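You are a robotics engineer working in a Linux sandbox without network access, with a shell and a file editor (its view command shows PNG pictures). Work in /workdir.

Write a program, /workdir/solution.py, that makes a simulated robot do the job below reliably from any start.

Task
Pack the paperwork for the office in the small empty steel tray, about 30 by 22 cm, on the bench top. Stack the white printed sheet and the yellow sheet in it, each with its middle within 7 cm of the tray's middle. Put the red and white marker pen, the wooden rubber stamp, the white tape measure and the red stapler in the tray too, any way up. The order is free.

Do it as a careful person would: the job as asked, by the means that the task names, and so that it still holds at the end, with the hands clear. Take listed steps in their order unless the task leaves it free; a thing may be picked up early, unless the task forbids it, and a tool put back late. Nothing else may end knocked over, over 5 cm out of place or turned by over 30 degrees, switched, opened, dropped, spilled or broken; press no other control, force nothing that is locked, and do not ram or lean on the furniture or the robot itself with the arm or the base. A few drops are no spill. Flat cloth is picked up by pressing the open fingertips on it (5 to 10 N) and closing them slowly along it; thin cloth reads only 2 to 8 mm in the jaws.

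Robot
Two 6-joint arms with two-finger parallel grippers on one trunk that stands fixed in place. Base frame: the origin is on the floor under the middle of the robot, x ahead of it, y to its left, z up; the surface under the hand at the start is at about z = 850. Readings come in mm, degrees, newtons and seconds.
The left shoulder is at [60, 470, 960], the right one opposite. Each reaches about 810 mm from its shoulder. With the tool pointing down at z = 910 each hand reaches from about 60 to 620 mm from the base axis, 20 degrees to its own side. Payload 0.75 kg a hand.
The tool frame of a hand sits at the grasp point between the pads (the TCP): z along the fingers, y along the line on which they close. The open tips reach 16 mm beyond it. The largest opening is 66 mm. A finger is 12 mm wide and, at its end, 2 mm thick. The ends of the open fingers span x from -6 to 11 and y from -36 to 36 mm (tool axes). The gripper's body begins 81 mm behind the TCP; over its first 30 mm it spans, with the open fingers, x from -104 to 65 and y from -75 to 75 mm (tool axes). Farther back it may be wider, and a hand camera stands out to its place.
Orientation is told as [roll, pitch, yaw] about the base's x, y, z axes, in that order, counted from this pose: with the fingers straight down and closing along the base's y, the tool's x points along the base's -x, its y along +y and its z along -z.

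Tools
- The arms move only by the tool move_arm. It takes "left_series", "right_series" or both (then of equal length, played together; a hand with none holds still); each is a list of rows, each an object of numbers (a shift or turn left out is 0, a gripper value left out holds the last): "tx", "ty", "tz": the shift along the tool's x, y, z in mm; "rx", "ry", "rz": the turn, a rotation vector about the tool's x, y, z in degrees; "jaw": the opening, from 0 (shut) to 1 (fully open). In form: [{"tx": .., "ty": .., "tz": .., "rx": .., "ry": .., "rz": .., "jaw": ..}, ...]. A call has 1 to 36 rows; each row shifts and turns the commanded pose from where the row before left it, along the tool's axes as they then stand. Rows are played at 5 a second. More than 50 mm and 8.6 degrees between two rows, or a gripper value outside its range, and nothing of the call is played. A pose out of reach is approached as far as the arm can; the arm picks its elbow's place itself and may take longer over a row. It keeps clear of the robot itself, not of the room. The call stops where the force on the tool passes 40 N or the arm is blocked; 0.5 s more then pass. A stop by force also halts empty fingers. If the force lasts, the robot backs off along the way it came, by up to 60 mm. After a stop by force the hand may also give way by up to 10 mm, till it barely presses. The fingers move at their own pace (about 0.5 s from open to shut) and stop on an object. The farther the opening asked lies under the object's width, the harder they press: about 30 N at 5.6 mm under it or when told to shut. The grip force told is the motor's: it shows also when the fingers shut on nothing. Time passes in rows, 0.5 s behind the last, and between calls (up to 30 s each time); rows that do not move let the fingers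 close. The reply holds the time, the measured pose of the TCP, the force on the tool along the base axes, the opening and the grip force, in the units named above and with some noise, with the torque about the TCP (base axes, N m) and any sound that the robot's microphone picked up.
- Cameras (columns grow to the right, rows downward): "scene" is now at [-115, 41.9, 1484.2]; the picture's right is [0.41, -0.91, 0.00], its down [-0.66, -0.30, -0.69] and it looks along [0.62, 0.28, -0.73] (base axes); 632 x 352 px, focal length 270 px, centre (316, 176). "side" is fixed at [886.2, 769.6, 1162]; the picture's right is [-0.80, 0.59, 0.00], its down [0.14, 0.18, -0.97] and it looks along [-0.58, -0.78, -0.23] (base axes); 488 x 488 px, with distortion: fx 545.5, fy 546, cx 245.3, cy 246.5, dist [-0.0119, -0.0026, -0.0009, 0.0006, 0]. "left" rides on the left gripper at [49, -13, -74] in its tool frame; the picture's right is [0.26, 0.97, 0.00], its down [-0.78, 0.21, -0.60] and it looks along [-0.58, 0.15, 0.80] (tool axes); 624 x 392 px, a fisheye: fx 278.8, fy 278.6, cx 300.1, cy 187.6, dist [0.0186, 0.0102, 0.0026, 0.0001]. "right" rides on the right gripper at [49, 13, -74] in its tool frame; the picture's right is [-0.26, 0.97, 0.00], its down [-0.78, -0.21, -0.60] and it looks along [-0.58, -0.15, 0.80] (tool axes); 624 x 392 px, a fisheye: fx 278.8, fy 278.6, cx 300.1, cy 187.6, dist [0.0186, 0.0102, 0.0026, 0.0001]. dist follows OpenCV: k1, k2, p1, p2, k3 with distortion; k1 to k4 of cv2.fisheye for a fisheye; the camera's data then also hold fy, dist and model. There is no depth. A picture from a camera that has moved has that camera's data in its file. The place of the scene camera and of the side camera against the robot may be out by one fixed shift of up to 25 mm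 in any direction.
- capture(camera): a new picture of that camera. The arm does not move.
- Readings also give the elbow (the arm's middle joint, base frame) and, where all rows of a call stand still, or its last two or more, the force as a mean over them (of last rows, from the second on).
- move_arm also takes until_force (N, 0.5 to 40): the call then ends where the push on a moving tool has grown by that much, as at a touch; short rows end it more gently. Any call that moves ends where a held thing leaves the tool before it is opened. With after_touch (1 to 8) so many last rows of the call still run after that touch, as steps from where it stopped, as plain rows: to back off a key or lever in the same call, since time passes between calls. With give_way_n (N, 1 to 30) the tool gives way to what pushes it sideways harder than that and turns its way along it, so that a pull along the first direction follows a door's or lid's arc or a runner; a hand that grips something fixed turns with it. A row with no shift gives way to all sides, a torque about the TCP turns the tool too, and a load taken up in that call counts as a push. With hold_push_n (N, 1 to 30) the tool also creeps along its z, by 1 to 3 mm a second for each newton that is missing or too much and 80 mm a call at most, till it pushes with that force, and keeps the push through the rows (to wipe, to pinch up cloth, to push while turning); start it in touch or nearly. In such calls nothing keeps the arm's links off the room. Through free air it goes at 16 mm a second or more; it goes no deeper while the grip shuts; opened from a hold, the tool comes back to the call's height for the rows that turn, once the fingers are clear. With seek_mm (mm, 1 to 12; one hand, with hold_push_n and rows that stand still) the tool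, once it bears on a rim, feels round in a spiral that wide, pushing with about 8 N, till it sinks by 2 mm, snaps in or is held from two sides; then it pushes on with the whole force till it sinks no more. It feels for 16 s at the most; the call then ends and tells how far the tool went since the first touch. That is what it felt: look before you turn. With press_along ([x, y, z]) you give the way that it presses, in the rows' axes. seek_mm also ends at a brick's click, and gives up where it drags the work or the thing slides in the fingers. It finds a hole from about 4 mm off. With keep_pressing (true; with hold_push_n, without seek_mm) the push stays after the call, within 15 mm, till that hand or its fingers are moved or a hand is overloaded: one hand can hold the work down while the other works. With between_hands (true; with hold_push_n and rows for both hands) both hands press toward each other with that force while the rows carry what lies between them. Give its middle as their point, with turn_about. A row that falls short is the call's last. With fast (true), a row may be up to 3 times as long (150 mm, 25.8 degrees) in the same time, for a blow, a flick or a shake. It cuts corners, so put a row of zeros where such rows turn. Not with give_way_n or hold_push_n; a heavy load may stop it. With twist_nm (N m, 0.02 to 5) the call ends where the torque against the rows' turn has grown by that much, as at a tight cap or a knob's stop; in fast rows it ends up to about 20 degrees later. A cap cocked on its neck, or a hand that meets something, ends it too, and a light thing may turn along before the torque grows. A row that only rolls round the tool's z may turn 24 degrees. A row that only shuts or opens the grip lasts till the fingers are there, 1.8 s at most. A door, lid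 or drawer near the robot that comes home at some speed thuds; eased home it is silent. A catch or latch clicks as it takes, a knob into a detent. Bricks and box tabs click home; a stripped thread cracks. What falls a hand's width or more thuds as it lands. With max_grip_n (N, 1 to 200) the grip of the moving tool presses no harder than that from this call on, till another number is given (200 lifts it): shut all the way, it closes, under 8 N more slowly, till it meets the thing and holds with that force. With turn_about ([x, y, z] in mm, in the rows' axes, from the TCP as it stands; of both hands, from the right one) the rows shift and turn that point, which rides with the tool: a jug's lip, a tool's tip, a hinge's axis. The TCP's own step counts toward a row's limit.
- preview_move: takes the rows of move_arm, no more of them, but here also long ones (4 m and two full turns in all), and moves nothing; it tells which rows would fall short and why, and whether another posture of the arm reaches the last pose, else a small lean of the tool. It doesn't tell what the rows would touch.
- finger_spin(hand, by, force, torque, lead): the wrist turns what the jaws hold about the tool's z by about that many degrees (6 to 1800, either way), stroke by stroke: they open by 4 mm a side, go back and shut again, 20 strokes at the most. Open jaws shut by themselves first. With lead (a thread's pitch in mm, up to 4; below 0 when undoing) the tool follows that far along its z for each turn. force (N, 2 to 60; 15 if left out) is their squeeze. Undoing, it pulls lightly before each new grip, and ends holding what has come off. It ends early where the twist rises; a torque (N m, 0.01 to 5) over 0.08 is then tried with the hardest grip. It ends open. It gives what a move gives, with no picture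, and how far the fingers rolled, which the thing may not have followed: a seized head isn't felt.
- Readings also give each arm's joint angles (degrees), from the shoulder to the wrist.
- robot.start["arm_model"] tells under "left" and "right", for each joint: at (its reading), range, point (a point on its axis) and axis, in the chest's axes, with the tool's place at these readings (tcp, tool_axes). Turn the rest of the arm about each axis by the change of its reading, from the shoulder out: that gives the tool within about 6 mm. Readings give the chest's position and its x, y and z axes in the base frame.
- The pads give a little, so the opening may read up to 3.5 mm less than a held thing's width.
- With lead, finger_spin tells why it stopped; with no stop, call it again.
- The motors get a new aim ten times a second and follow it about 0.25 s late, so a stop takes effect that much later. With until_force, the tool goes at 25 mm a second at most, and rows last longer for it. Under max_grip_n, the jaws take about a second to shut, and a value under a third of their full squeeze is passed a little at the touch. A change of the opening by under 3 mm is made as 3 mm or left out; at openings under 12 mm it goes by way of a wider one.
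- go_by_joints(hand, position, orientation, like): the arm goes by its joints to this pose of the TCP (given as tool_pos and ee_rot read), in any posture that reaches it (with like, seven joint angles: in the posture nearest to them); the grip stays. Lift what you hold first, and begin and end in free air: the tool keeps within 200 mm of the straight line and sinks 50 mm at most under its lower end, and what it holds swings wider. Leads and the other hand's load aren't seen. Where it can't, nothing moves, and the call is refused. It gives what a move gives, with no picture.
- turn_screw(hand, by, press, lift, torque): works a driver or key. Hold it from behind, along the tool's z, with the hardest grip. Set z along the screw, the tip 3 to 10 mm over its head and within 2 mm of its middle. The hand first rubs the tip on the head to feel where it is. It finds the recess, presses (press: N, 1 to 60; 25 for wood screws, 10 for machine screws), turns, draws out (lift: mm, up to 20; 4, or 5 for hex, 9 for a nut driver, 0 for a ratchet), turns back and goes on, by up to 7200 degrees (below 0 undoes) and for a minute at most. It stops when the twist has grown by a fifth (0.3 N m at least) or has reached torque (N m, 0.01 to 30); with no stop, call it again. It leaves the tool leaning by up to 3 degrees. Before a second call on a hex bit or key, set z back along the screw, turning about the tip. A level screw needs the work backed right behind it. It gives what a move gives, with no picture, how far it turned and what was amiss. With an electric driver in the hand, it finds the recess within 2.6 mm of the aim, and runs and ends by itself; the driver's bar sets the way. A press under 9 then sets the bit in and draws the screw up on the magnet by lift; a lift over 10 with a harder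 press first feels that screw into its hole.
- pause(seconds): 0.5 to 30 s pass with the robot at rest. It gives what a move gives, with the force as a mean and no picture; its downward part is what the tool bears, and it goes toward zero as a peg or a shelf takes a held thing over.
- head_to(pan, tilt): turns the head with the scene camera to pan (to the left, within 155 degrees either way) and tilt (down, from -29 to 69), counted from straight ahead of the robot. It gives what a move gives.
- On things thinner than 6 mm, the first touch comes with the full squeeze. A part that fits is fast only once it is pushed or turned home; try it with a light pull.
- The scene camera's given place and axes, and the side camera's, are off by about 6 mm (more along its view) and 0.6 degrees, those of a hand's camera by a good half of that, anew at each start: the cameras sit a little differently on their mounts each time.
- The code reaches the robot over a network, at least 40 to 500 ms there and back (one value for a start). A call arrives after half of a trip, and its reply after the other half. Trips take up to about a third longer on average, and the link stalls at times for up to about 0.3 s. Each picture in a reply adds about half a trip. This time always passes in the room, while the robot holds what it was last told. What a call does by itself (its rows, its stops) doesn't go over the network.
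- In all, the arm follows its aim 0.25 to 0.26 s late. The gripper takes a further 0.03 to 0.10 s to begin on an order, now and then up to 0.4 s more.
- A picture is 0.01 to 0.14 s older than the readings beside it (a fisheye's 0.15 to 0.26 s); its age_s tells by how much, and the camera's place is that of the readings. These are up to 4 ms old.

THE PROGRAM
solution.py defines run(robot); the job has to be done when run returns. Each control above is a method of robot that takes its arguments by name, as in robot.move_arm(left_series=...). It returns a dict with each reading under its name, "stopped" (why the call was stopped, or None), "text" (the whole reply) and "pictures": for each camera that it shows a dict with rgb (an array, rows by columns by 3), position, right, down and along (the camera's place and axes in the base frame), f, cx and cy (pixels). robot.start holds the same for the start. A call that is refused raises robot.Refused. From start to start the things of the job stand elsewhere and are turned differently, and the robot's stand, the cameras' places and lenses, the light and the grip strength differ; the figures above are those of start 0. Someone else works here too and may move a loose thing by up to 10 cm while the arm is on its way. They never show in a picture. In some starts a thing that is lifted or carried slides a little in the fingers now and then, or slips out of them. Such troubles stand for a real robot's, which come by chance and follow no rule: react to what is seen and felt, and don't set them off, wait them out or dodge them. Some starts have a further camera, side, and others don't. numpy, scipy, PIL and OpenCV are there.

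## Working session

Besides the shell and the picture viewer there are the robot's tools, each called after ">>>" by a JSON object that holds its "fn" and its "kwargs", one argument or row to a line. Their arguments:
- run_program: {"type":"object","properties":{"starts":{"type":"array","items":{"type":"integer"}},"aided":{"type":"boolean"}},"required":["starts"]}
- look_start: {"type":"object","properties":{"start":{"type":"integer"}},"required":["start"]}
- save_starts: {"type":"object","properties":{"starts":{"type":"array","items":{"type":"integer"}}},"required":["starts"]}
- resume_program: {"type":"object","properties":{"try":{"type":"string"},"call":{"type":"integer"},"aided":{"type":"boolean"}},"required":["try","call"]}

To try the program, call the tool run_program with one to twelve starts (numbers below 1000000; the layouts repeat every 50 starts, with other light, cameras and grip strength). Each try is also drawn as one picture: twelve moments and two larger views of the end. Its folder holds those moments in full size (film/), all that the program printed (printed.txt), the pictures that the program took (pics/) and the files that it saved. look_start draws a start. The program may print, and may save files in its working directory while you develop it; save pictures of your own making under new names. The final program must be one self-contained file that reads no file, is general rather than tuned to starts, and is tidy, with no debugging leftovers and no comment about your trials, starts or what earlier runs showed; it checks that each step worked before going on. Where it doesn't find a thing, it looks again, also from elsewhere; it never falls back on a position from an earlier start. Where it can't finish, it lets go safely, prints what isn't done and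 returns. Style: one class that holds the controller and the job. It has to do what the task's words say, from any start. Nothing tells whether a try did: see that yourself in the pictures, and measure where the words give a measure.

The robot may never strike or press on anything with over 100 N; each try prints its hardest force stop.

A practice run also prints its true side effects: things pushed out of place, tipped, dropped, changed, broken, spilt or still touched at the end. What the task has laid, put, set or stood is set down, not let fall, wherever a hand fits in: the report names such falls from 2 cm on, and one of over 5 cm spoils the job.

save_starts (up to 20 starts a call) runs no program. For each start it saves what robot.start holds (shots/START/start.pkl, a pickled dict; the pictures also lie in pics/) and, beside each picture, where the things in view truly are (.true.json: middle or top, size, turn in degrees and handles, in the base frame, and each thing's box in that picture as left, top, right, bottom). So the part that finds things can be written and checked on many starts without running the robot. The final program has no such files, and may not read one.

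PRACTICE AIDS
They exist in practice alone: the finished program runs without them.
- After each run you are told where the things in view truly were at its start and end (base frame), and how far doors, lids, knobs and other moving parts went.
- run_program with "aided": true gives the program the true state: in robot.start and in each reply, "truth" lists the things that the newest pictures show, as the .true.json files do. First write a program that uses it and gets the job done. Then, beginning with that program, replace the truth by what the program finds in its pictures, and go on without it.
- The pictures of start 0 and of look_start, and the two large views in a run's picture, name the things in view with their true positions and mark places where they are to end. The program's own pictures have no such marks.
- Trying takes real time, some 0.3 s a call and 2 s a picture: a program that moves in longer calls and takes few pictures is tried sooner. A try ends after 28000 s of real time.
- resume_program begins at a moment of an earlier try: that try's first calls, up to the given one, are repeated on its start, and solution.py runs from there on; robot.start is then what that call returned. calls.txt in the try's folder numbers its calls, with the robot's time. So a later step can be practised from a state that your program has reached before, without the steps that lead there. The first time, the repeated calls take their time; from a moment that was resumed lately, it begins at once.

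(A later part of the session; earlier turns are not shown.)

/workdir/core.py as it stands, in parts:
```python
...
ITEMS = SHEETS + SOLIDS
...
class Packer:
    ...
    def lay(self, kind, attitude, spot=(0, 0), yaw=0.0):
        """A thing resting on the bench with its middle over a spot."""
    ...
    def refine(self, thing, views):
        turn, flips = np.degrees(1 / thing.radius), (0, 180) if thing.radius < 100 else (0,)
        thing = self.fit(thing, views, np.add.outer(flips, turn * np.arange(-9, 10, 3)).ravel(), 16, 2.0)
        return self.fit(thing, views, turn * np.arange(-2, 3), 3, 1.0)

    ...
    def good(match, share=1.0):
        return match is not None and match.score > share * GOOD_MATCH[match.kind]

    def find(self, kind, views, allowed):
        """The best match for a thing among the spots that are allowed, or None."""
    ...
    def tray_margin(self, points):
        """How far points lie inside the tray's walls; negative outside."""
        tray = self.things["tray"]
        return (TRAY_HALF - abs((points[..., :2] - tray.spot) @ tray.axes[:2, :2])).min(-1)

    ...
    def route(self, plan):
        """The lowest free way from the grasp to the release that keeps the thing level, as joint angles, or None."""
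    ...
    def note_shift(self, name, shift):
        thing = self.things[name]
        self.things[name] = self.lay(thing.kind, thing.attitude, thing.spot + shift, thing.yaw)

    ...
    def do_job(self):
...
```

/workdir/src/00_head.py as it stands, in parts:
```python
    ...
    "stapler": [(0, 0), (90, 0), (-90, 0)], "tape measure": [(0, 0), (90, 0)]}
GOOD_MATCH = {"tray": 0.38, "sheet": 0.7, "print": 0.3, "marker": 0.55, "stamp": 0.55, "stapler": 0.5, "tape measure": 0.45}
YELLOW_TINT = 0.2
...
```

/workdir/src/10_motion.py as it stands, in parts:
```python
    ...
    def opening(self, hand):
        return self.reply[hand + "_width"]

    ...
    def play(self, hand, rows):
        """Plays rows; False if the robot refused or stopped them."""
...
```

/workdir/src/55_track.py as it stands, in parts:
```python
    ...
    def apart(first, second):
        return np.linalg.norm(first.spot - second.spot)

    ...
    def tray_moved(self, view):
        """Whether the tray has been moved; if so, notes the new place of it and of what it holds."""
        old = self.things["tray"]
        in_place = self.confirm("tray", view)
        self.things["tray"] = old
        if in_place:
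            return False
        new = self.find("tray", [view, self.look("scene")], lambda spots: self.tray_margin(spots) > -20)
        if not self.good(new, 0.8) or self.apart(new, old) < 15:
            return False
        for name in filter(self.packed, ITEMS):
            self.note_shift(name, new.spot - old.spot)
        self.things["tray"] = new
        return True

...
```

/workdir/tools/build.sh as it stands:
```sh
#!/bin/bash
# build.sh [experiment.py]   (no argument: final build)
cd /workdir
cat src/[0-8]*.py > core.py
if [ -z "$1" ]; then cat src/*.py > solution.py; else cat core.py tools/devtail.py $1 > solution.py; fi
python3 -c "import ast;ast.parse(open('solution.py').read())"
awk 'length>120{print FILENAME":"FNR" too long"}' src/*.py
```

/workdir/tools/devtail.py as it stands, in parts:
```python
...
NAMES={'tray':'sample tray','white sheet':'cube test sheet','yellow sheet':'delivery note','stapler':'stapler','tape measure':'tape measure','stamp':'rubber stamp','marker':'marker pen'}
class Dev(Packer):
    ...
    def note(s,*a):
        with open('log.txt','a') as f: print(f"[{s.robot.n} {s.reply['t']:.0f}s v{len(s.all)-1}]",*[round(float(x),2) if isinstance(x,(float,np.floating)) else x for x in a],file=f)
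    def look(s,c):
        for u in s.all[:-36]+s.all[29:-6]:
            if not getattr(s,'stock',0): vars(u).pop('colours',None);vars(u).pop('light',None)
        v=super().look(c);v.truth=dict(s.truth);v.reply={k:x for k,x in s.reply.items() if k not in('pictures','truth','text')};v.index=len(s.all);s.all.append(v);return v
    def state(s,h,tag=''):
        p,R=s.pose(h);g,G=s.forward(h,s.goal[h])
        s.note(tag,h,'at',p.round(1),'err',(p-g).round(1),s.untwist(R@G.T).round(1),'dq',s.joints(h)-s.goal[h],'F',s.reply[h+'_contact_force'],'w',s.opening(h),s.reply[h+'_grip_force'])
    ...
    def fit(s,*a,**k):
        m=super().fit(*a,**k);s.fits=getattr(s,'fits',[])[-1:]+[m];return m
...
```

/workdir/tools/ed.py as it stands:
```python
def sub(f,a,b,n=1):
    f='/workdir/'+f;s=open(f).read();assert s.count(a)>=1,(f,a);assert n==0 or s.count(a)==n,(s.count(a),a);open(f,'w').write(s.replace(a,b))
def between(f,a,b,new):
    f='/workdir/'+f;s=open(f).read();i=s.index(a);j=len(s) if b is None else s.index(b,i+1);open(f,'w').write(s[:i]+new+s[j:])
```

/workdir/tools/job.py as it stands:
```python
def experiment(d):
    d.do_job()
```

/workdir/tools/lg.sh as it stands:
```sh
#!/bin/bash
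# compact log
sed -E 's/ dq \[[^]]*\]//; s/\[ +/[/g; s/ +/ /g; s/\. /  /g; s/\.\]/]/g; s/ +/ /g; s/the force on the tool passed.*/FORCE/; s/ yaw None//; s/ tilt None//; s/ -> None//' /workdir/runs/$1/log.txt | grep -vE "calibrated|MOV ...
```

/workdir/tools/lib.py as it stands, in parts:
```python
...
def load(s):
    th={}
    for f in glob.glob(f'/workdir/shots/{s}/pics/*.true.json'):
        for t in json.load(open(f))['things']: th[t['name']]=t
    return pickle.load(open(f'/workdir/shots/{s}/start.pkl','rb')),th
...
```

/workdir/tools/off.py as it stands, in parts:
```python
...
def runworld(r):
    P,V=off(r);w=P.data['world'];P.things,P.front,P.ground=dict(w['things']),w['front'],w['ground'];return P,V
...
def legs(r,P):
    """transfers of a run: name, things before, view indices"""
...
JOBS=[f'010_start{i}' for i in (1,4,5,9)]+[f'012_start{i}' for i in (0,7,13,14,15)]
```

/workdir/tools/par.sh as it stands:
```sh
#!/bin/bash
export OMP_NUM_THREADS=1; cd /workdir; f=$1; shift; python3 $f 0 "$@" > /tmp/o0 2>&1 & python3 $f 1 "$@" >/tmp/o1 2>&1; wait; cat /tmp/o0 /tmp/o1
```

```bash
cd /workdir && python3 - <<'E'
import sys; sys.path.insert(0,'tools')
from ed import *
sub('src/00_head.py','"sheet": 0.7,','"sheet": 0.5,')
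sub('src/55_track.py','''        new = self.find("tray", [view, self.look("scene")], lambda spots: self.tray_margin(spots) > -20)
        if not self.good(new, 0.8) or self.apart(new, old) < 15:
            return False
''','''        views = [view, self.look("scene")]
        new = self.refine(self.fit(old, views, range(-24, 25, 2), 111, 3.0), views)
        if not self.good(new, 0.8) or new.score < self.refine(old, views).score + 0.1:
            return False
''')
E
cat > /tmp/a.py <<'E'
import sys; sys.path.insert(0,'tools')
from off import *
cv2.setNumThreads(1);rng=np.random.default_rng(1)
for r in JOBS[int(sys.argv[1])::2]:
    P,V=runworld(r);T=P.things['tray'];o=f'{r[9:]:>2} scene {P.refine(T,[V[0]]).score:.2f}'
    P.look=lambda c:V[0];t0=time.time()
    for g in legs(r,P):
        if not g.over: continue
        P.things={'tray':T};o+=f' |{int(P.tray_moved(V[g.over]))}'
        for k in range(2):
            a=rng.uniform(0,7);P.things={'tray':P.lay('tray',(0,0),T.spot+rng.uniform(30,100)*np.array([np.cos(a),np.sin(a)]),T.yaw+rng.uniform(-8,8))}
            o+=f' {P.apart(P.things["tray"],T):.0f}' if P.tray_moved(V[g.over]) else f' MISS{P.apart(P.things["tray"],T):.0f}'
    print(o,round(time.time()-t0))
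E
tools/par.sh /tmp/a.py
```

```text
 1 scene 0.44 |0 1 2 |0 1 1 |0 2 1 |0 1 1 |0 1 2 |0 MISS38 1 8
 5 scene 0.47 |0 1 1 |0 1 1 |0 2 1 |0 1 2 |0 1 1 |0 1 2 9
 0 scene 0.51 |0 0 1 |0 0 1 |0 1 1 |0 MISS43 MISS48 |0 0 0 |0 1 2 7
13 scene 0.31 |0 3 3 |0 1 0 |0 3 2 |0 3 3 |0 3 3 |0 2 1 8
15 scene 0.45 |0 2 2 |0 3 2 |0 3 2 |0 4 3 |0 3 4 |0 3 2 9
 4 scene 0.34 |0 1 0 |0 1 1 |0 0 MISS39 |0 2 3 |0 2 2 |0 MISS38 1 8
 9 scene 0.50 |0 1 1 |0 1 1 |0 1 1 |0 1 2 |0 2 1 |0 1 0 8
 7 scene 0.41 |0 1 1 |0 1 2 |0 1 1 |0 MISS43 MISS48 |0 MISS74 24 |0 1 1 8
14 scene 0.43 |0 0 1 |0 MISS39 0 |0 1 1 |0 2 2 |0 1 1 6
```

```bash
cd /workdir && tools/build.sh tools/job.py >/dev/null
```

```text
(no output)
```

>>> {"fn": "run_program", "kwargs": {
  "starts": [2,3,6,8,10,14],
  "aided": true
}}

```text
start 2: the program ran to its end; ended at 416 s after 203 calls; force stops 0; side effects: none; picture: runs/013_start2/film.png
truly, at the start (base frame, mm): cube test sheet middle [360.0, -40.0, 850.0], its own corners [[443.0, 58.0, 850.0], [295.0, 71.0, 850.0], [277.0, -138.0, 850.0], [425.0, -151.0, 850.0]], 100% lying open; sample tray middle [390.0, 200.0, 872.0], turned 0.0 degrees; delivery note middle [360.0, 440.0, 850.0], its own corners [[421.0, 553.0, 850.0], [274.0, 535.0, 850.0], [299.0, 327.0, 850.0], [446.0, 345.0, 850.0]], 100% lying open; marker pen middle [473.0, -265.0, 859.0], turned -47.0 degrees; rubber stamp middle [289.0, -179.0, 889.0], turned -1.0 degrees; stapler middle [530.0, -99.0, 866.0], turned -174.0 degrees; tape measure middle [596.0, 212.0, 883.0], turned 100.0 degrees; stapler arm middle [529.0, -99.0, 891.0], turned to -0.0 degrees (shut 0.0, open 9.0); rebound hammer plunger middle [650.0, 318.0, 875.0], slid to -0.0 (shut 0.0, open 60.0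); mould oil pot middle [680.0, 180.0, 872.0], turned -90.0 degrees; rebound hammer middle [650.0, 470.0, 877.0], turned -90.0 degrees
truly, at the end (base frame, mm): cube test sheet middle [393.0, 196.0, 855.0], its own corners [[308.0, 292.0, 854.0], [275.0, 147.0, 854.0], [477.0, 101.0, 865.0], [511.0, 244.0, 855.0]], 100% lying open; sample tray middle [390.0, 200.0, 872.0], turned 0.0 degrees; delivery note middle [377.0, 197.0, 856.0], its own corners [[489.0, 139.0, 862.0], [468.0, 285.0, 854.0], [263.0, 254.0, 854.0], [287.0, 108.0, 854.0]], 100% lying open; marker pen middle [283.0, 181.0, 862.0], turned 93.0 degrees; rubber stamp middle [423.0, 170.0, 895.0], turned 38.0 degrees; stapler middle [349.0, 193.0, 871.0], turned -105.0 degrees; tape measure middle [462.0, 239.0, 888.0], turned 107.0 degrees; probe thermometer middle [290.0, -620.0, 860.0], turned -90.0 degrees; cover meter middle [400.0, -681.0, 893.0], turned -90.0 degrees; mould of fresh concrete middle [590.0, -500.0, 906.0], turned -90.0 degrees; mould of fresh concrete middle [590.0, -670.0, 906.0], turned -90.0 degrees; rebound hammer middle [650.0, 470.0, 877.0], turned -90.0 degrees; stapler arm middle [349.0, 192.0, 896.0], turned to -0.0 degrees (shut 0.0, open 9.0); concrete cube middle [350.0, -850.0, 900.0], turned -90.0 degrees; bench scale tare button middle [694.0, -360.0, 914.0], slid to -0.0 (shut 0.0, open 2.0); duster middle [365.0, 865.0, 863.0], its own corners [[426.0, 937.0, 852.0], [437.0, 862.0, 856.0], [282.0, 823.0, 851.0], [316.0, 918.0, 851.0]], 36% lying open
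truly, parts that move: stapler arm turns from 0 (shut) to 9 (open) degrees: -0 at the start, -0 to -0 on the way, -0 at the end; rebound hammer plunger slides from 0 (shut) to 60 (open) mm: -0 at the start, -0 to -0 on the way, -0 at the end; bench scale tare button slides from 0 (shut) to 2 (open) mm: -0 at the start, -0 to -0 on the way, -0 at the end; ultrasonic pulse tester sliding probe slides from 0 (shut) to 46 (open) mm: 0 at the start, 0 to 0 on the way, 0 at the end; ultrasonic pulse tester power switch turns from 0 (shut) to 60 (open) degrees: 0 at the start, 0 to 0 on the way, 0 at the end; ultrasonic pulse tester pulse button slides from 0 (shut) to 4 (open) mm: -0 at the start, -0 to -0 on the way, -0 at the end; cube height gauge jaw slides from 0 (shut) to 80 (open) mm: 0.3 at the start, 0.3 to 0.3 on the way, 0.3 at the end; tag printer print button slides from 0 (shut) to 4 (open) mm: -0 at the start, -0 to -0 on the way, -0 at the end
Everything is in the tray.

start 3: the program ran to its end; ended at 399 s after 196 calls; force stops 0; side effects: none; picture: runs/013_start3/film.png
truly, at the start (base frame, mm): cube test sheet middle [360.0, -90.0, 850.0], its own corners [[443.0, 8.0, 850.0], [295.0, 21.0, 850.0], [277.0, -188.0, 850.0], [425.0, -201.0, 850.0]], 100% lying open; sample tray middle [390.0, 150.0, 872.0], turned 0.0 degrees; delivery note middle [360.0, 390.0, 850.0], its own corners [[421.0, 503.0, 850.0], [274.0, 485.0, 850.0], [299.0, 277.0, 850.0], [446.0, 295.0, 850.0]], 100% lying open; marker pen middle [507.0, -277.0, 859.0], turned -117.0 degrees; rubber stamp middle [263.0, -362.0, 889.0], turned -67.0 degrees; stapler middle [523.0, -141.0, 866.0], turned -10.0 degrees; tape measure middle [490.0, 330.0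, 883.0], turned 55.0 degrees; stapler arm middle [524.0, -141.0, 891.0], turned to -0.0 degrees (shut 0.0, open 9.0)
truly, at the end (base frame, mm): cube test sheet middle [366.0, 153.0, 855.0], its own corners [[265.0, 231.0, 854.0], [262.0, 83.0, 854.0], [463.0, 72.0, 854.0], [475.0, 220.0, 854.0]], 100% lying open; sample tray middle [390.0, 150.0, 872.0], turned 0.0 degrees; delivery note middle [387.0, 157.0, 857.0], its own corners [[486.0, 86.0, 854.0], [476.0, 234.0, 855.0], [295.0, 231.0, 863.0], [293.0, 83.0, 857.0]], 91% lying open; marker pen middle [278.0, 135.0, 862.0], turned -88.0 degrees; rubber stamp middle [406.0, 91.0, 896.0], turned -28.0 degrees; stapler middle [352.0, 139.0, 875.0], turned 73.0 degrees; tape measure middle [465.0, 177.0, 888.0], turned 31.0 degrees; probe thermometer middle [290.0, -670.0, 860.0], turned -90.0 degrees; mould of fresh concrete middle [590.0, -550.0, 906.0], turned -90.0 degrees; cover meter middle [400.0, -731.0, 893.0], turned -90.0 degrees; mould of fresh concrete middle [590.0, -720.0, 906.0], turned -90.0 degrees; duster middle [365.0, 815.0, 863.0], its own corners [[426.0, 887.0, 852.0], [437.0, 812.0, 856.0], [282.0, 773.0, 851.0], [316.0, 868.0, 851.0]], 36% lying open; rebound hammer middle [650.0, 420.0, 877.0], turned -90.0 degrees; bench scale tare button middle [694.0, -410.0, 914.0], slid to -0.0 (shut 0.0, open 2.0); stapler arm middle [346.0, 143.0, 899.0], turned to -0.0 degrees (shut 0.0, open 9.0); concrete cube middle [350.0, -900.0, 900.0], turned -90.0 degrees
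truly, parts that move: stapler arm turns from 0 (shut) to 9 (open) degrees: -0 at the start, -0 to -0 on the way, -0 at the end; rebound hammer plunger slides from 0 (shut) to 60 (open) mm: -0 at the start, -0 to -0 on the way, -0 at the end; bench scale tare button slides from 0 (shut) to 2 (open) mm: -0 at the start, -0 to -0 on the way, -0 at the end; ultrasonic pulse tester sliding probe slides from 0 (shut) to 46 (open) mm: 0 at the start, 0 to 0 on the way, 0 at the end; ultrasonic pulse tester power switch turns from 0 (shut) to 60 (open) degrees: 0 at the start, 0 to 0 on the way, 0 at the end; ultrasonic pulse tester pulse button slides from 0 (shut) to 4 (open) mm: -0 at the start, -0 to -0 on the way, -0 at the end; cube height gauge jaw slides from 0 (shut) to 80 (open) mm: 0.3 at the start, 0.3 to 0.3 on the way, 0.3 at the end; tag printer print button slides from 0 (shut) to 4 (open) mm: -0 at the start, -0 to -0 on the way, -0 at the end
Everything is in the tray.

start 6: the program ran to its end; ended at 346 s after 181 calls; force stops 0; side effects: none; picture: runs/013_start6/film.png
truly, at the start (base frame, mm): cube test sheet middle [360.0, -90.0, 850.0], its own corners [[443.0, 8.0, 850.0], [295.0, 21.0, 850.0], [277.0, -188.0, 850.0], [425.0, -201.0, 850.0]], 100% lying open; sample tray middle [390.0, 150.0, 872.0], turned 0.0 degrees; delivery note middle [360.0, 390.0, 850.0], its own corners [[421.0, 503.0, 850.0], [274.0, 485.0, 850.0], [299.0, 277.0, 850.0], [446.0, 295.0, 850.0]], 100% lying open; marker pen middle [524.0, -263.0, 859.0], turned -30.0 degrees; rubber stamp middle [295.0, -238.0, 889.0], turned -47.0 degrees; stapler middle [530.0, -128.0, 866.0], turned -179.0 degrees; tape measure middle [577.0, 370.0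, 883.0], turned 62.0 degrees; stapler arm middle [529.0, -128.0, 891.0], turned to -0.0 degrees (shut 0.0, open 9.0)
truly, at the end (base frame, mm): cube test sheet middle [352.0, 146.0, 855.0], its own corners [[252.0, 225.0, 861.0], [247.0, 77.0, 854.0], [450.0, 65.0, 854.0], [462.0, 213.0, 854.0]], 100% lying open; sample tray middle [390.0, 150.0, 872.0], turned 0.0 degrees; delivery note middle [378.0, 147.0, 857.0], its own corners [[484.0, 80.0, 857.0], [473.0, 228.0, 854.0], [272.0, 213.0, 857.0], [285.0, 66.0, 855.0]], 98% lying open; marker pen middle [309.0, 122.0, 866.0], turned 60.0 degrees; rubber stamp middle [391.0, 109.0, 897.0], turned -35.0 degrees; stapler middle [304.0, 167.0, 871.0], turned -121.0 degrees; tape measure middle [464.0, 177.0, 888.0], turned 31.0 degrees; probe thermometer middle [290.0, -670.0, 860.0], turned -90.0 degrees; mould of fresh concrete middle [590.0, -550.0, 906.0], turned -90.0 degrees; cover meter middle [400.0, -731.0, 893.0], turned -90.0 degrees; mould of fresh concrete middle [590.0, -720.0, 906.0], turned -90.0 degrees; rebound hammer middle [650.0, 420.0, 877.0], turned -90.0 degrees; duster middle [365.0, 815.0, 863.0], its own corners [[426.0, 887.0, 852.0], [437.0, 812.0, 856.0], [282.0, 773.0, 851.0], [316.0, 868.0, 851.0]], 36% lying open; bench scale tare button middle [694.0, -410.0, 914.0], slid to -0.0 (shut 0.0, open 2.0); stapler arm middle [303.0, 166.0, 896.0], turned to -0.0 degrees (shut 0.0, open 9.0); concrete cube middle [350.0, -900.0, 900.0], turned -90.0 degrees
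truly, parts that move: stapler arm turns from 0 (shut) to 9 (open) degrees: -0 at the start, -0 to -0 on the way, -0 at the end; rebound hammer plunger slides from 0 (shut) to 60 (open) mm: -0 at the start, -0 to -0 on the way, -0 at the end; ultrasonic pulse tester sliding probe slides from 0 (shut) to 46 (open) mm: 0 at the start, 0 to 0 on the way, 0 at the end; ultrasonic pulse tester pulse button slides from 0 (shut) to 4 (open) mm: -0 at the start, -0 to -0 on the way, -0 at the end; bench scale tare button slides from 0 (shut) to 2 (open) mm: -0 at the start, -0 to -0 on the way, -0 at the end; ultrasonic pulse tester power switch turns from 0 (shut) to 60 (open) degrees: 0 at the start, 0 to 0 on the way, 0 at the end; cube height gauge jaw slides from 0 (shut) to 80 (open) mm: 0.3 at the start, 0.3 to 0.3 on the way, 0.3 at the end; tag printer print button slides from 0 (shut) to 4 (open) mm: -0 at the start, -0 to -0 on the way, -0 at the end
Everything is in the tray.

start 8: the program ran to its end; ended at 396 s after 201 calls; force stops 0; side effects: none; picture: runs/013_start8/film.png
truly, at the start (base frame, mm): cube test sheet middle [360.0, -140.0, 850.0], its own corners [[443.0, -42.0, 850.0], [295.0, -29.0, 850.0], [277.0, -238.0, 850.0], [425.0, -251.0, 850.0]], 100% lying open; sample tray middle [471.0, 103.0, 872.0], turned -1.0 degrees; delivery note middle [360.0, 340.0, 850.0], its own corners [[421.0, 453.0, 850.0], [274.0, 435.0, 850.0], [299.0, 227.0, 850.0], [446.0, 245.0, 850.0]], 100% lying open; marker pen middle [564.0, -324.0, 859.0], turned 107.0 degrees; rubber stamp middle [341.0, -311.0, 889.0], turned 81.0 degrees; stapler middle [669.0, -172.0, 866.0], turned -150.0 degrees; tape measure middle [565.0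, 283.0, 883.0], turned 49.0 degrees; stapler arm middle [668.0, -173.0, 891.0], turned to -0.0 degrees (shut 0.0, open 9.0); rebound hammer plunger middle [650.0, 217.0, 875.0], slid to -0.0 (shut 0.0, open 60.0)
truly, at the end (base frame, mm): cube test sheet middle [439.0, 89.0, 855.0], its own corners [[532.0, 1.0, 854.0], [551.0, 147.0, 854.0], [350.0, 179.0, 855.0], [324.0, 33.0, 854.0]], 100% lying open; sample tray middle [471.0, 103.0, 872.0], turned -1.0 degrees; delivery note middle [459.0, 110.0, 857.0], its own corners [[566.0, 42.0, 854.0], [553.0, 189.0, 854.0], [361.0, 185.0, 857.0], [356.0, 37.0, 854.0]], 98% lying open; marker pen middle [360.0, 104.0, 863.0], turned 76.0 degrees; rubber stamp middle [415.0, 75.0, 871.0], turned 88.0 degrees; stapler middle [491.0, 61.0, 871.0], turned -150.0 degrees; tape measure middle [519.0, 146.0, 888.0], turned 30.0 degrees; probe thermometer middle [290.0, -720.0, 860.0], turned -90.0 degrees; mould of fresh concrete middle [590.0, -600.0, 906.0], turned -90.0 degrees; duster middle [365.0, 765.0, 863.0], its own corners [[427.0, 837.0, 852.0], [437.0, 762.0, 856.0], [282.0, 723.0, 851.0], [316.0, 818.0, 851.0]], 36% lying open; cover meter middle [400.0, -781.0, 893.0], turned -90.0 degrees; rebound hammer middle [650.0, 370.0, 877.0], turned -90.0 degrees; bench scale tare button middle [694.0, -460.0, 914.0], slid to -0.0 (shut 0.0, open 2.0); mould of fresh concrete middle [590.0, -770.0, 906.0], turned -90.0 degrees
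truly, parts that move: stapler arm turns from 0 (shut) to 9 (open) degrees: -0 at the start, -0 to -0 on the way, -0 at the end; rebound hammer plunger slides from 0 (shut) to 60 (open) mm: -0 at the start, -0 to -0 on the way, -0 at the end; ultrasonic pulse tester sliding probe slides from 0 (shut) to 46 (open) mm: 0 at the start, 0 to 0 on the way, 0 at the end; bench scale tare button slides from 0 (shut) to 2 (open) mm: -0 at the start, -0 to -0 on the way, -0 at the end; ultrasonic pulse tester pulse button slides from 0 (shut) to 4 (open) mm: -0 at the start, -0 to -0 on the way, -0 at the end; ultrasonic pulse tester power switch turns from 0 (shut) to 60 (open) degrees: 0 at the start, 0 to 0 on the way, 0 at the end; reference stone chest basalt drawer slides from 0 (shut) to 270 (open) mm: 0 at the start, 0 to 0 on the way, 0 at the end; cube height gauge jaw slides from 0 (shut) to 80 (open) mm: 0.3 at the start, 0.3 to 0.3 on the way, 0.3 at the end
Everything is in the tray.

start 10: the program ran to its end; ended at 361 s after 184 calls; force stops 1, the hardest at 40 N; side effects: none; picture: runs/013_start10/film.png
truly, at the start (base frame, mm): cube test sheet middle [410.0, -90.0, 850.0], its own corners [[493.0, 8.0, 850.0], [345.0, 21.0, 850.0], [327.0, -188.0, 850.0], [475.0, -201.0, 850.0]], 100% lying open; sample tray middle [440.0, 150.0, 872.0], turned 0.0 degrees; delivery note middle [410.0, 390.0, 850.0], its own corners [[471.0, 503.0, 850.0], [324.0, 485.0, 850.0], [349.0, 277.0, 850.0], [496.0, 295.0, 850.0]], 100% lying open; marker pen middle [442.0, -278.0, 859.0], turned 3.0 degrees; rubber stamp middle [443.0, -330.0, 889.0], turned -177.0 degrees; stapler middle [665.0, -115.0, 866.0], turned 170.0 degrees; tape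 measure middle [629.0, 357.0, 883.0], turned -68.0 degrees; stapler arm middle [664.0, -115.0, 891.0], turned to -0.0 degrees (shut 0.0, open 9.0); rebound hammer plunger middle [700.0, 267.0, 875.0], slid to -0.0 (shut 0.0, open 60.0)
truly, at the end (base frame, mm): cube test sheet middle [471.0, 141.0, 855.0], its own corners [[561.0, 51.0, 854.0], [587.0, 197.0, 854.0], [380.0, 231.0, 854.0], [357.0, 85.0, 854.0]], 100% lying open; sample tray middle [440.0, 150.0, 872.0], turned 0.0 degrees; delivery note middle [455.0, 152.0, 856.0], its own corners [[552.0, 76.0, 854.0], [556.0, 224.0, 854.0], [355.0, 226.0, 854.0], [356.0, 78.0, 854.0]], 98% lying open; marker pen middle [353.0, 136.0, 863.0], turned 91.0 degrees; rubber stamp middle [495.0, 76.0, 896.0], turned -171.0 degrees; stapler middle [424.0, 143.0, 871.0], turned -90.0 degrees; tape measure middle [509.0, 174.0, 888.0], turned -89.0 degrees; probe thermometer middle [340.0, -670.0, 860.0], turned -90.0 degrees; cover meter middle [450.0, -731.0, 893.0], turned -90.0 degrees; mould of fresh concrete middle [640.0, -550.0, 906.0], turned -90.0 degrees; duster middle [415.0, 815.0, 863.0], its own corners [[477.0, 887.0, 852.0], [487.0, 812.0, 856.0], [332.0, 773.0, 851.0], [366.0, 868.0, 851.0]], 36% lying open; mould of fresh concrete middle [640.0, -720.0, 906.0], turned -90.0 degrees; rebound hammer middle [700.0, 420.0, 877.0], turned -90.0 degrees; stapler arm middle [423.0, 141.0, 896.0], turned to -0.0 degrees (shut 0.0, open 9.0); concrete cube middle [400.0, -900.0, 900.0], turned -90.0 degrees; bench scale tare button middle [744.0, -410.0, 914.0], slid to -0.0 (shut 0.0, open 2.0)
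truly, parts that move: stapler arm turns from 0 (shut) to 9 (open) degrees: -0 at the start, -0 to -0 on the way, -0 at the end; rebound hammer plunger slides from 0 (shut) to 60 (open) mm: -0 at the start, -0 to -0 on the way, -0 at the end; bench scale tare button slides from 0 (shut) to 2 (open) mm: -0 at the start, -0 to -0 on the way, -0 at the end; ultrasonic pulse tester sliding probe slides from 0 (shut) to 46 (open) mm: 0 at the start, 0 to 0 on the way, 0 at the end; ultrasonic pulse tester power switch turns from 0 (shut) to 60 (open) degrees: 0 at the start, 0 to 0 on the way, 0 at the end; ultrasonic pulse tester pulse button slides from 0 (shut) to 4 (open) mm: -0 at the start, -0 to -0 on the way, -0 at the end; cube height gauge jaw slides from 0 (shut) to 80 (open) mm: 0.3 at the start, 0.3 to 0.3 on the way, 0.3 at the end; tag printer print button slides from 0 (shut) to 4 (open) mm: -0 at the start, -0 to -0 on the way, -0 at the end
Everything is in the tray.

start 14: the program ran to its end; ended at 364 s after 186 calls; force stops 0; side effects: none; picture: runs/013_start14/film.png
truly, at the start (base frame, mm): cube test sheet middle [360.0, -40.0, 850.0], its own corners [[443.0, 58.0, 850.0], [295.0, 71.0, 850.0], [277.0, -138.0, 850.0], [425.0, -151.0, 850.0]], 100% lying open; sample tray middle [390.0, 200.0, 872.0], turned 0.0 degrees; delivery note middle [360.0, 440.0, 850.0], its own corners [[421.0, 553.0, 850.0], [274.0, 535.0, 850.0], [299.0, 327.0, 850.0], [446.0, 345.0, 850.0]], 100% lying open; marker pen middle [402.0, -314.0, 859.0], turned -151.0 degrees; rubber stamp middle [358.0, -218.0, 889.0], turned -125.0 degrees; stapler middle [593.0, -200.0, 866.0], turned -115.0 degrees; tape measure middle [710.0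, 305.0, 883.0], turned -159.0 degrees; rebound hammer plunger middle [650.0, 317.0, 875.0], slid to -0.0 (shut 0.0, open 60.0); stapler arm middle [592.0, -201.0, 891.0], turned to -0.0 degrees (shut 0.0, open 9.0); mould oil pot middle [680.0, 180.0, 872.0], turned -90.0 degrees; rebound hammer middle [650.0, 470.0, 877.0], turned -90.0 degrees
truly, at the end (base frame, mm): cube test sheet middle [425.0, 198.0, 855.0], its own corners [[332.0, 286.0, 854.0], [312.0, 139.0, 854.0], [516.0, 110.0, 854.0], [537.0, 255.0, 866.0]], 100% lying open; sample tray middle [390.0, 200.0, 872.0], turned 0.0 degrees; delivery note middle [407.0, 205.0, 856.0], its own corners [[519.0, 145.0, 854.0], [497.0, 292.0, 857.0], [299.0, 267.0, 855.0], [315.0, 120.0, 854.0]], 99% lying open; marker pen middle [306.0, 175.0, 863.0], turned -88.0 degrees; rubber stamp middle [444.0, 146.0, 896.0], turned -119.0 degrees; stapler middle [375.0, 193.0, 873.0], turned -106.0 degrees; tape measure middle [462.0, 228.0, 888.0], turned 165.0 degrees; probe thermometer middle [290.0, -620.0, 860.0], turned -90.0 degrees; cover meter middle [400.0, -681.0, 893.0], turned -90.0 degrees; mould of fresh concrete middle [590.0, -500.0, 906.0], turned -90.0 degrees; mould of fresh concrete middle [590.0, -670.0, 906.0], turned -90.0 degrees; stapler arm middle [374.0, 191.0, 898.0], turned to -0.0 degrees (shut 0.0, open 9.0); rebound hammer middle [650.0, 470.0, 877.0], turned -90.0 degrees; concrete cube middle [350.0, -850.0, 900.0], turned -90.0 degrees; bench scale tare button middle [694.0, -360.0, 914.0], slid to -0.0 (shut 0.0, open 2.0); rebound hammer plunger middle [650.0, 317.0, 875.0], slid to -0.0 (shut 0.0, open 60.0)
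truly, parts that move: rebound hammer plunger slides from 0 (shut) to 60 (open) mm: -0 at the start, -0 to -0 on the way, -0 at the end; stapler arm turns from 0 (shut) to 9 (open) degrees: -0 at the start, -0 to -0 on the way, -0 at the end; bench scale tare button slides from 0 (shut) to 2 (open) mm: -0 at the start, -0 to -0 on the way, -0 at the end; ultrasonic pulse tester sliding probe slides from 0 (shut) to 46 (open) mm: 0 at the start, 0 to 0 on the way, 0 at the end; ultrasonic pulse tester power switch turns from 0 (shut) to 60 (open) degrees: 0 at the start, 0 to 0 on the way, 0 at the end; ultrasonic pulse tester pulse button slides from 0 (shut) to 4 (open) mm: -0 at the start, -0 to -0 on the way, -0 at the end; cube height gauge jaw slides from 0 (shut) to 80 (open) mm: 0.3 at the start, 0.3 to 0.3 on the way, 0.3 at the end; tag printer print button slides from 0 (shut) to 4 (open) mm: -0 at the start, -0 to -0 on the way, -0 at the end
Everything is in the tray.
```

```bash
cd /workdir; cat > tools/ev.sh <<'E'
#!/bin/bash
# events of runs
for r in "$@"; do r=$(basename $r); echo "== $r"; /workdir/tools/lg.sh $r 150 | sed -E 's/\.0([],])/\1/g; s/ (>>|!!) call/ */; s/MOVED //; s/move_arm \{.stopped.: .//; s/; the commanded.*//' | grep -E "^ \*|False|haul|NOPLAN|TRAY|^\[[0-9]{3}.* spot|^\[[7-9][0-9] .* spot" | grep -vE "^ \* [0-9]+ (cube|deliv)" | head -${N:-12}; done
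E
tools/ev.sh runs/013_*; grep -h "spot tray" runs/013_start8/log.txt
```

```text
== 013_start10
[84 172s v31] spot white sheet True [446 132] yaw 4 att 0 score 0.00 | truth d [-8 -9] z 858.0 open 0.98 top 870.0
[103 213s v34] spot yellow sheet True [459 131] yaw 0 att 0 score 0.00 | truth d [4 -19] z 868.0 open 0.95 top 894.0
[174 335s v50] confirm stamp False [511 82] yaw 7 att 0 score 0.60 | truth d [16 6] z 896.0 yaw -171.0 tilt 6 shift [13.5 6 ] [14 6]
 * 175 stopped in row 3 (right hand): FORCE
[182 353s v53] spot stamp True [495 71] yaw 8 att 0 score 0.69 | truth d [0 -5] z 896.0 yaw -171.0 tilt 6
== 013_start14
[83 162s v31] spot white sheet True [404 200] yaw 176 att 0 score 0.00 | truth d [5 3] z 864.0 open 0.97 top 877.0
[102 203s v34] spot yellow sheet True [408 196] yaw 13 att 0 score 0.00 | truth d [1 -5] z 869.0 open 0.97 top 890.0
[175 335s v50] confirm stamp False [436 136] yaw 63 att 0 score 0.40 | truth d [-8 -10] z 896.0 yaw -119.0 tilt 6 shift [6 -7.5] [40 20]
[184 356s v53] spot stamp True [441 145] yaw 61 att 0 score 0.69 | truth d [-3 -1] z 896.0 yaw -119.0 tilt 6
== 013_start2
[83 166s v31] spot white sheet True [413 205] yaw 163 att 0 score 0.00 | truth d [15 6] z 874.0 open 0.9 top 906.0
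[102 208s v34] spot yellow sheet True [379 182] yaw 12 att 0 score 0.00 | truth d [3 -16] z 866.0 open 0.98 top 879.0
 * 120 marker pen [473, -265, 859] -> [516, -294, 859] yaw -47.0 -> -46.0 tilt 0
 * 121 marker pen [516, -294, 859] -> [523, -298, 859] yaw -46.0 -> -46.0 tilt 0
[122 247s v39] confirm marker False [485 -274] yaw 312 att 0 score 0.40 | truth d [-38 24] z 859.0 yaw -46.0 tilt 0 shift [12 -3] [24 -16]
 * 122 marker pen [523, -298, 859] -> [553, -318, 859] yaw -46.0 -> -46.0 tilt 0
[128 259s v42] spot marker True [553 -325] yaw 313 att 0 score 0.87 | truth d [0 -7] z 859.0 yaw -46.0 tilt 0
[146 295s v46] confirm marker False [319 173] yaw 88 att 0 score 0.19 | truth d [30 -10] z 862.0 yaw 92.0 tilt 146 shift [-4.5 -7.5] [-36 0]
[155 317s v49] spot marker True [292 179] yaw 90 att 0 score 0.56 | truth d [3 -4] z 862.0 yaw 92.0 tilt 146
[167 346s v52] check tray False [394 192] yaw 1 att 0 score 0.28 | truth d [4 -8] z 872.0 yaw 0.0 tilt 0 shift [0 -1.5] [6 0]
[174 356s v54] check tray False [403 203] yaw 359 att 0 score 0.33 | truth d [13 3] z 872.0 yaw 0.0 tilt 0 shift [9 9] [8 10]
[195 396s v59] confirm stamp False [438 158] yaw 26 att 0 score 0.55 | truth d [15 -12] z 895.0 yaw 38.0 tilt 3 shift [16.5 -7.5] [20 -8]
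== 013_start3
[83 167s v31] spot white sheet True [388 161] yaw 22 att 0 score 0.00 | truth d [2 8] z 856.0 open 0.92 top 872.0
 * 90 stopped in row 9 (left hand): the held thing left the tool
[104 211s v34] spot yellow sheet True [386 136] yaw 20 att 0 score 0.00 | truth d [-2 -19] z 867.0 open 0.9 top 883.0
 * 153 marker pen [294, 135, 862] -> [284, 133, 862] yaw -90.0 -> -86.0 tilt 55
[158 311s v46] confirm stapler False [345 148] yaw 71 att 0 score 0.72 | truth d [-7 9] z 875.0 yaw 73.0 tilt 15 shift [-13.5 9 ] [-12 8]
[167 332s v49] spot stapler True [344 147] yaw 70 att 0 score 0.75 | truth d [-8 8] z 875.0 yaw 73.0 tilt 15
[185 370s v53] confirm stamp False [412 99] yaw 147 att 0 score 0.65 | truth d [6 8] z 896.0 yaw -28.0 tilt 7 shift [12 1.5] [14 2]
[194 391s v56] spot stamp True [401 97] yaw 332 att 0 score 0.71 | truth d [-5 6] z 896.0 yaw -28.0 tilt 7
== 013_start6
[83 161s v31] spot white sheet True [390 165] yaw 357 att 0 score 0.00 | truth d [4 15] z 877.0 open 0.81 top 930.0
 * 90 stopped in row 3 (left hand): the held thing left the tool
[104 211s v34] spot yellow sheet True [365 121] yaw 6 att 0 score 0.00 | truth d [-12 -29] z 866.0 open 0.96 top 888.0
 * 153 marker pen [321, 116, 865] -> [311, 123, 865] yaw 59.0 -> 59.0 tilt 51
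== 013_start8
[74 145s v30] check tray False [468 108] yaw 1 att 0 score 0.31 | truth d [-3 4] z 872.0 yaw -1.0 tilt 0 shift [0 1.5] [-30 -14]
[83 161s v32] spot white sheet True [446 84] yaw 9 att 0 score 0.00 | truth d [-9 -1] z 860.0 open 0.98 top 872.0
[105 214s v35] spot yellow sheet True [439 73] yaw 153 att 0 score 0.00 | truth d [-18 -33] z 870.0 open 0.93 top 905.0
[144 280s v43] confirm marker False [395 89] yaw 80 att 0 score 0.12 | truth d [29 -7] z 862.0 yaw 76.0 tilt 146 shift [-3 -3] [-36 8]
[153 301s v46] spot marker False [363 98] yaw 75 att 0 score 0.52 | truth d [-3 2] z 862.0 yaw 76.0 tilt 146
 * 186 marker pen [367, 103, 862] -> [360, 104, 863] yaw 72.0 -> 76.0 tilt 147
[190 368s v54] confirm stamp False [365 74] yaw 72 att 0 score 0.11 | truth d [-50 -2] z 871.0 yaw 88.0 tilt 87 shift [9 -4.5] [62 -6]
[199 388s v57] spot stamp True [413 77] yaw 89 att 90 score 0.60 | truth d [-2 2] z 871.0 yaw 88.0 tilt 87
[63 88s v28] spot tray True [468. 106.] yaw 0 att 0 score 0.55 | truth d [-3.  3.] z 872.0 yaw -1.0 tilt 0
```

View /workdir/runs/013_start8/film.png

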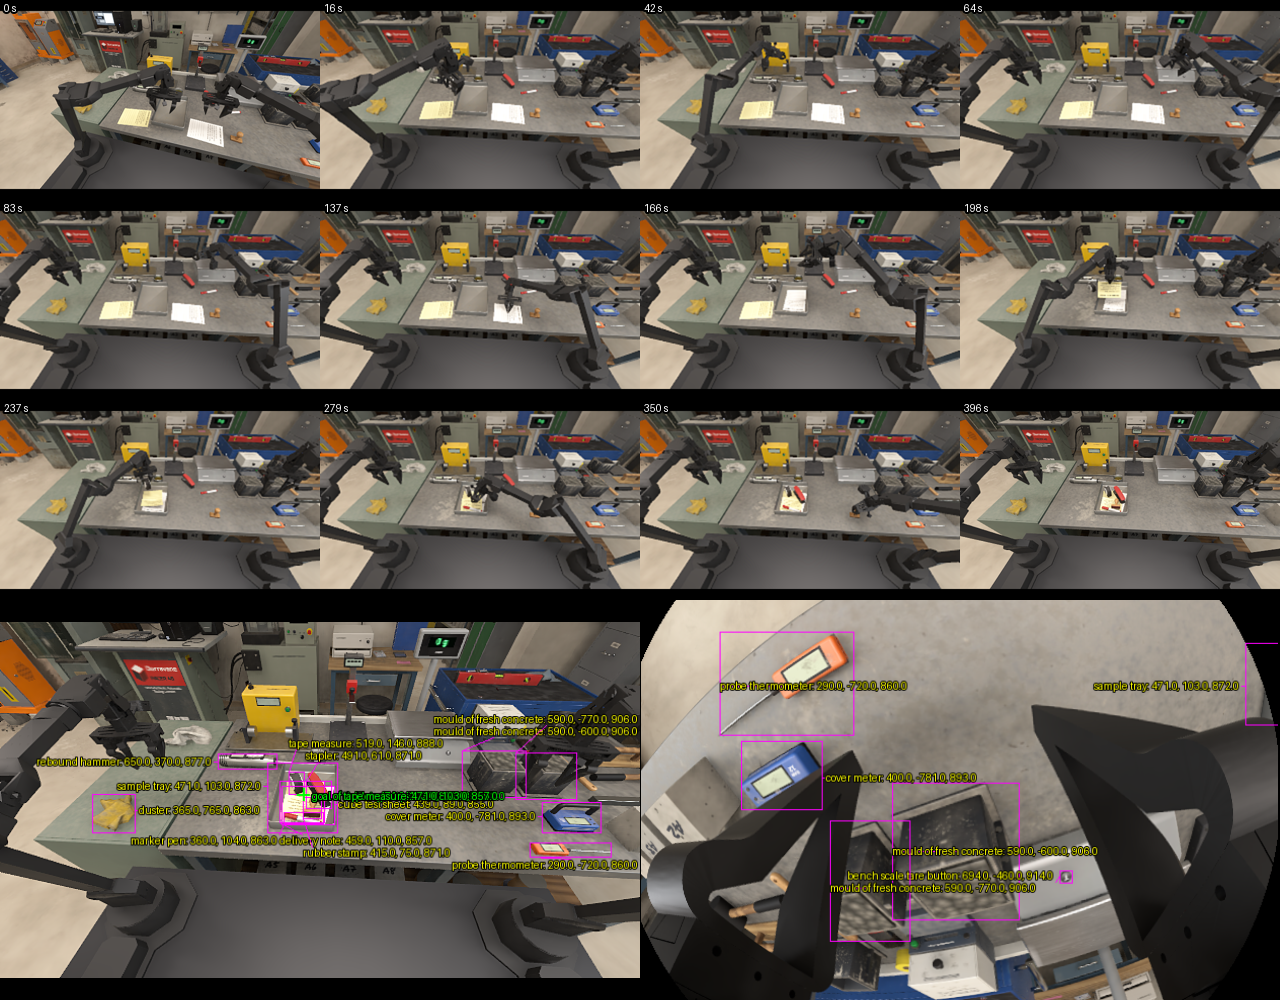

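```bash
cd /workdir && cat > tools/fault.py <<'E'
def experiment(d):
    key=d.truth['stapler']['centre'][:2]
    faults=dict(min(FAULTS,key=lambda f:np.linalg.norm(np.subtract(f[0],key)))[1])
    d.note('faults',faults)
    along,take,deliver=d.pass_along,d.take,d.deliver
    def pass_along(h,path):
        name=[n for n in NAMES if NAMES[n]==d.robot.busy]
        f=faults.pop('drop '+name[0],None) if name else None
        if f is None: return along(h,path)
        along(h,path[:max(1,int(len(path)*f))]);w=d.opening(h)
        d.play(h,[{'jaw':(w+10)/66}]*3+[{'jaw':0}]*3);d.state(h,'FAULT dropped False');return False
    def take2(p):
        f=faults.pop('shift '+p.name,None)
        if f is not None:
            s=d.things[p.name].axes[:,:2]@f;p.place=p.place+s;d.note_shift(p.name,s[:2]);d.note('FAULT shift False')
            r=d.route(p);p.route=p.route if r is None else r
        return take(p)
    pack=d.pack
    def pack2(name):
        f=faults.pop('tray '+name,None)
        if f is not None:
            for n in list(filter(d.packed,ITEMS))+['tray']: d.note_shift(n,np.array(f))
            d.note('FAULT tray False')
        return pack(name)
    d.pass_along,d.take,d.pack=pass_along,take2,pack2
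    d.do_job()
E
python3 - <<'E'
import json,glob
for s in range(20):
    for f in glob.glob(f'/workdir/shots/{s}/pics/*scene*.true.json')[:1]:
        t=json.load(open(f));t=t['things'] if isinstance(t,dict) else t
        print(s,{x['name'][:7]:[int(c) for c in x['centre'][:2]]+[int(x.get('yaw',0))] for x in t if x['name'] in('stapler','tape measure','sample tray','marker pen','rubber stamp')})
E
```

```text
0 {'sample ': [390, 200, 0], 'marker ': [537, -186, -43], 'rubber ': [254, -65, -82], 'stapler': [551, -12, 137], 'tape me': [591, 243, -91]}
1 {'sample ': [390, 200, 0], 'marker ': [416, -230, -136], 'rubber ': [287, -229, 79], 'stapler': [607, -15, -90], 'tape me': [552, 370, 42]}
2 {'sample ': [390, 200, 0], 'marker ': [473, -265, -47], 'rubber ': [289, -179, -1], 'stapler': [530, -99, -174], 'tape me': [596, 212, 100]}
3 {'sample ': [390, 150, 0], 'marker ': [507, -277, -117], 'rubber ': [263, -362, -67], 'stapler': [523, -141, -10], 'tape me': [490, 330, 55]}
4 {'sample ': [390, 100, 0], 'marker ': [434, -409, 70], 'rubber ': [301, -287, 130], 'stapler': [591, -146, 116], 'tape me': [581, 188, -95]}
5 {'sample ': [440, 150, 0], 'marker ': [581, -308, 13], 'rubber ': [338, -262, -70], 'stapler': [678, -137, -172], 'tape me': [749, 217, 28]}
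6 {'sample ': [390, 150, 0], 'marker ': [524, -263, -30], 'rubber ': [295, -238, -47], 'stapler': [530, -128, -179], 'tape me': [577, 370, 62]}
7 {'sample ': [390, 150, 0], 'marker ': [451, -326, 125], 'rubber ': [335, -269, -64], 'stapler': [591, -237, 74], 'tape me': [541, 350, 75]}
8 {'sample ': [471, 103, -1], 'marker ': [564, -324, 107], 'rubber ': [341, -311, 81], 'stapler': [669, -172, -150], 'tape me': [565, 283, 49]}
9 {'sample ': [390, 150, 0], 'marker ': [568, -239, -52], 'rubber ': [287, -353, 35], 'stapler': [623, -49, -30], 'tape me': [597, 231, -36]}
10 {'sample ': [440, 150, 0], 'marker ': [442, -278, 3], 'rubber ': [443, -330, -177], 'stapler': [665, -115, 170], 'tape me': [629, 357, -68]}
11 {'sample ': [399, 94, -2], 'marker ': [544, -370, 154], 'rubber ': [388, -390, 82], 'stapler': [669, -159, -158], 'tape me': [589, 193, -98]}
12 {'sample ': [440, 200, 0], 'marker ': [518, -326, -16], 'rubber ': [382, -281, 168], 'stapler': [573, -107, 171], 'tape me': [641, 243, -90]}
13 {'sample ': [390, 50, 0], 'marker ': [565, -419, -69], 'rubber ': [295, -378, 51], 'stapler': [636, -143, -21], 'tape me': [558, 214, -143]}
14 {'sample ': [390, 200, 0], 'marker ': [402, -314, -151], 'rubber ': [358, -218, -125], 'stapler': [593, -200, -115], 'tape me': [710, 305, -159]}
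15 {'sample ': [390, 100, 0], 'marker ': [561, -312, 66], 'rubber ': [448, -297, 156], 'stapler': [587, -134, 42], 'tape me': [685, 175, -75]}
16 {'sample ': [440, 150, 0], 'marker ': [514, -328, 21], 'rubber ': [405, -275, 61], 'stapler': [604, -5, 172], 'tape me': [617, 379, -139]}
17 {'sample ': [344, 51, -178], 'marker ': [516, -422, -135], 'rubber ': [327, -364, 151], 'stapler': [670, -168, -2], 'tape me': [518, 243, 180]}
18 {'sample ': [390, 150, 0], 'marker ': [560, -272, 114], 'rubber ': [367, -275, -176], 'stapler': [594, -118, 23], 'tape me': [589, 212, 106]}
19 {'sample ': [390, 200, 0], 'marker ': [501, -268, 18], 'rubber ': [332, -346, 116], 'stapler': [641, 0, -173], 'tape me': [588, 269, 64]}
```

```bash
cd /workdir && cat > /tmp/faults.py <<'E'
FAULTS=[((669,-159),{'drop stamp':0.4,'drop marker':0.5}),
((573,-107),{'drop white sheet':0.45,'drop stapler':0.3}),
((604,-5),{'drop yellow sheet':0.25,'drop tape measure':0.3}),
((670,-168),{'tray white sheet':(50,-30),'drop stapler':0.55,'drop stamp':0.6}),
((594,-118),{'shift white sheet':(70,20),'shift stapler':(55,0),'drop tape measure':0.2}),
((641,0),{'drop yellow sheet':0.6,'shift marker':(45,0),'shift tape measure':(0,28)})]
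E
tools/build.sh "/tmp/faults.py tools/fault.py" >/dev/null
```

```text
(no output)
```

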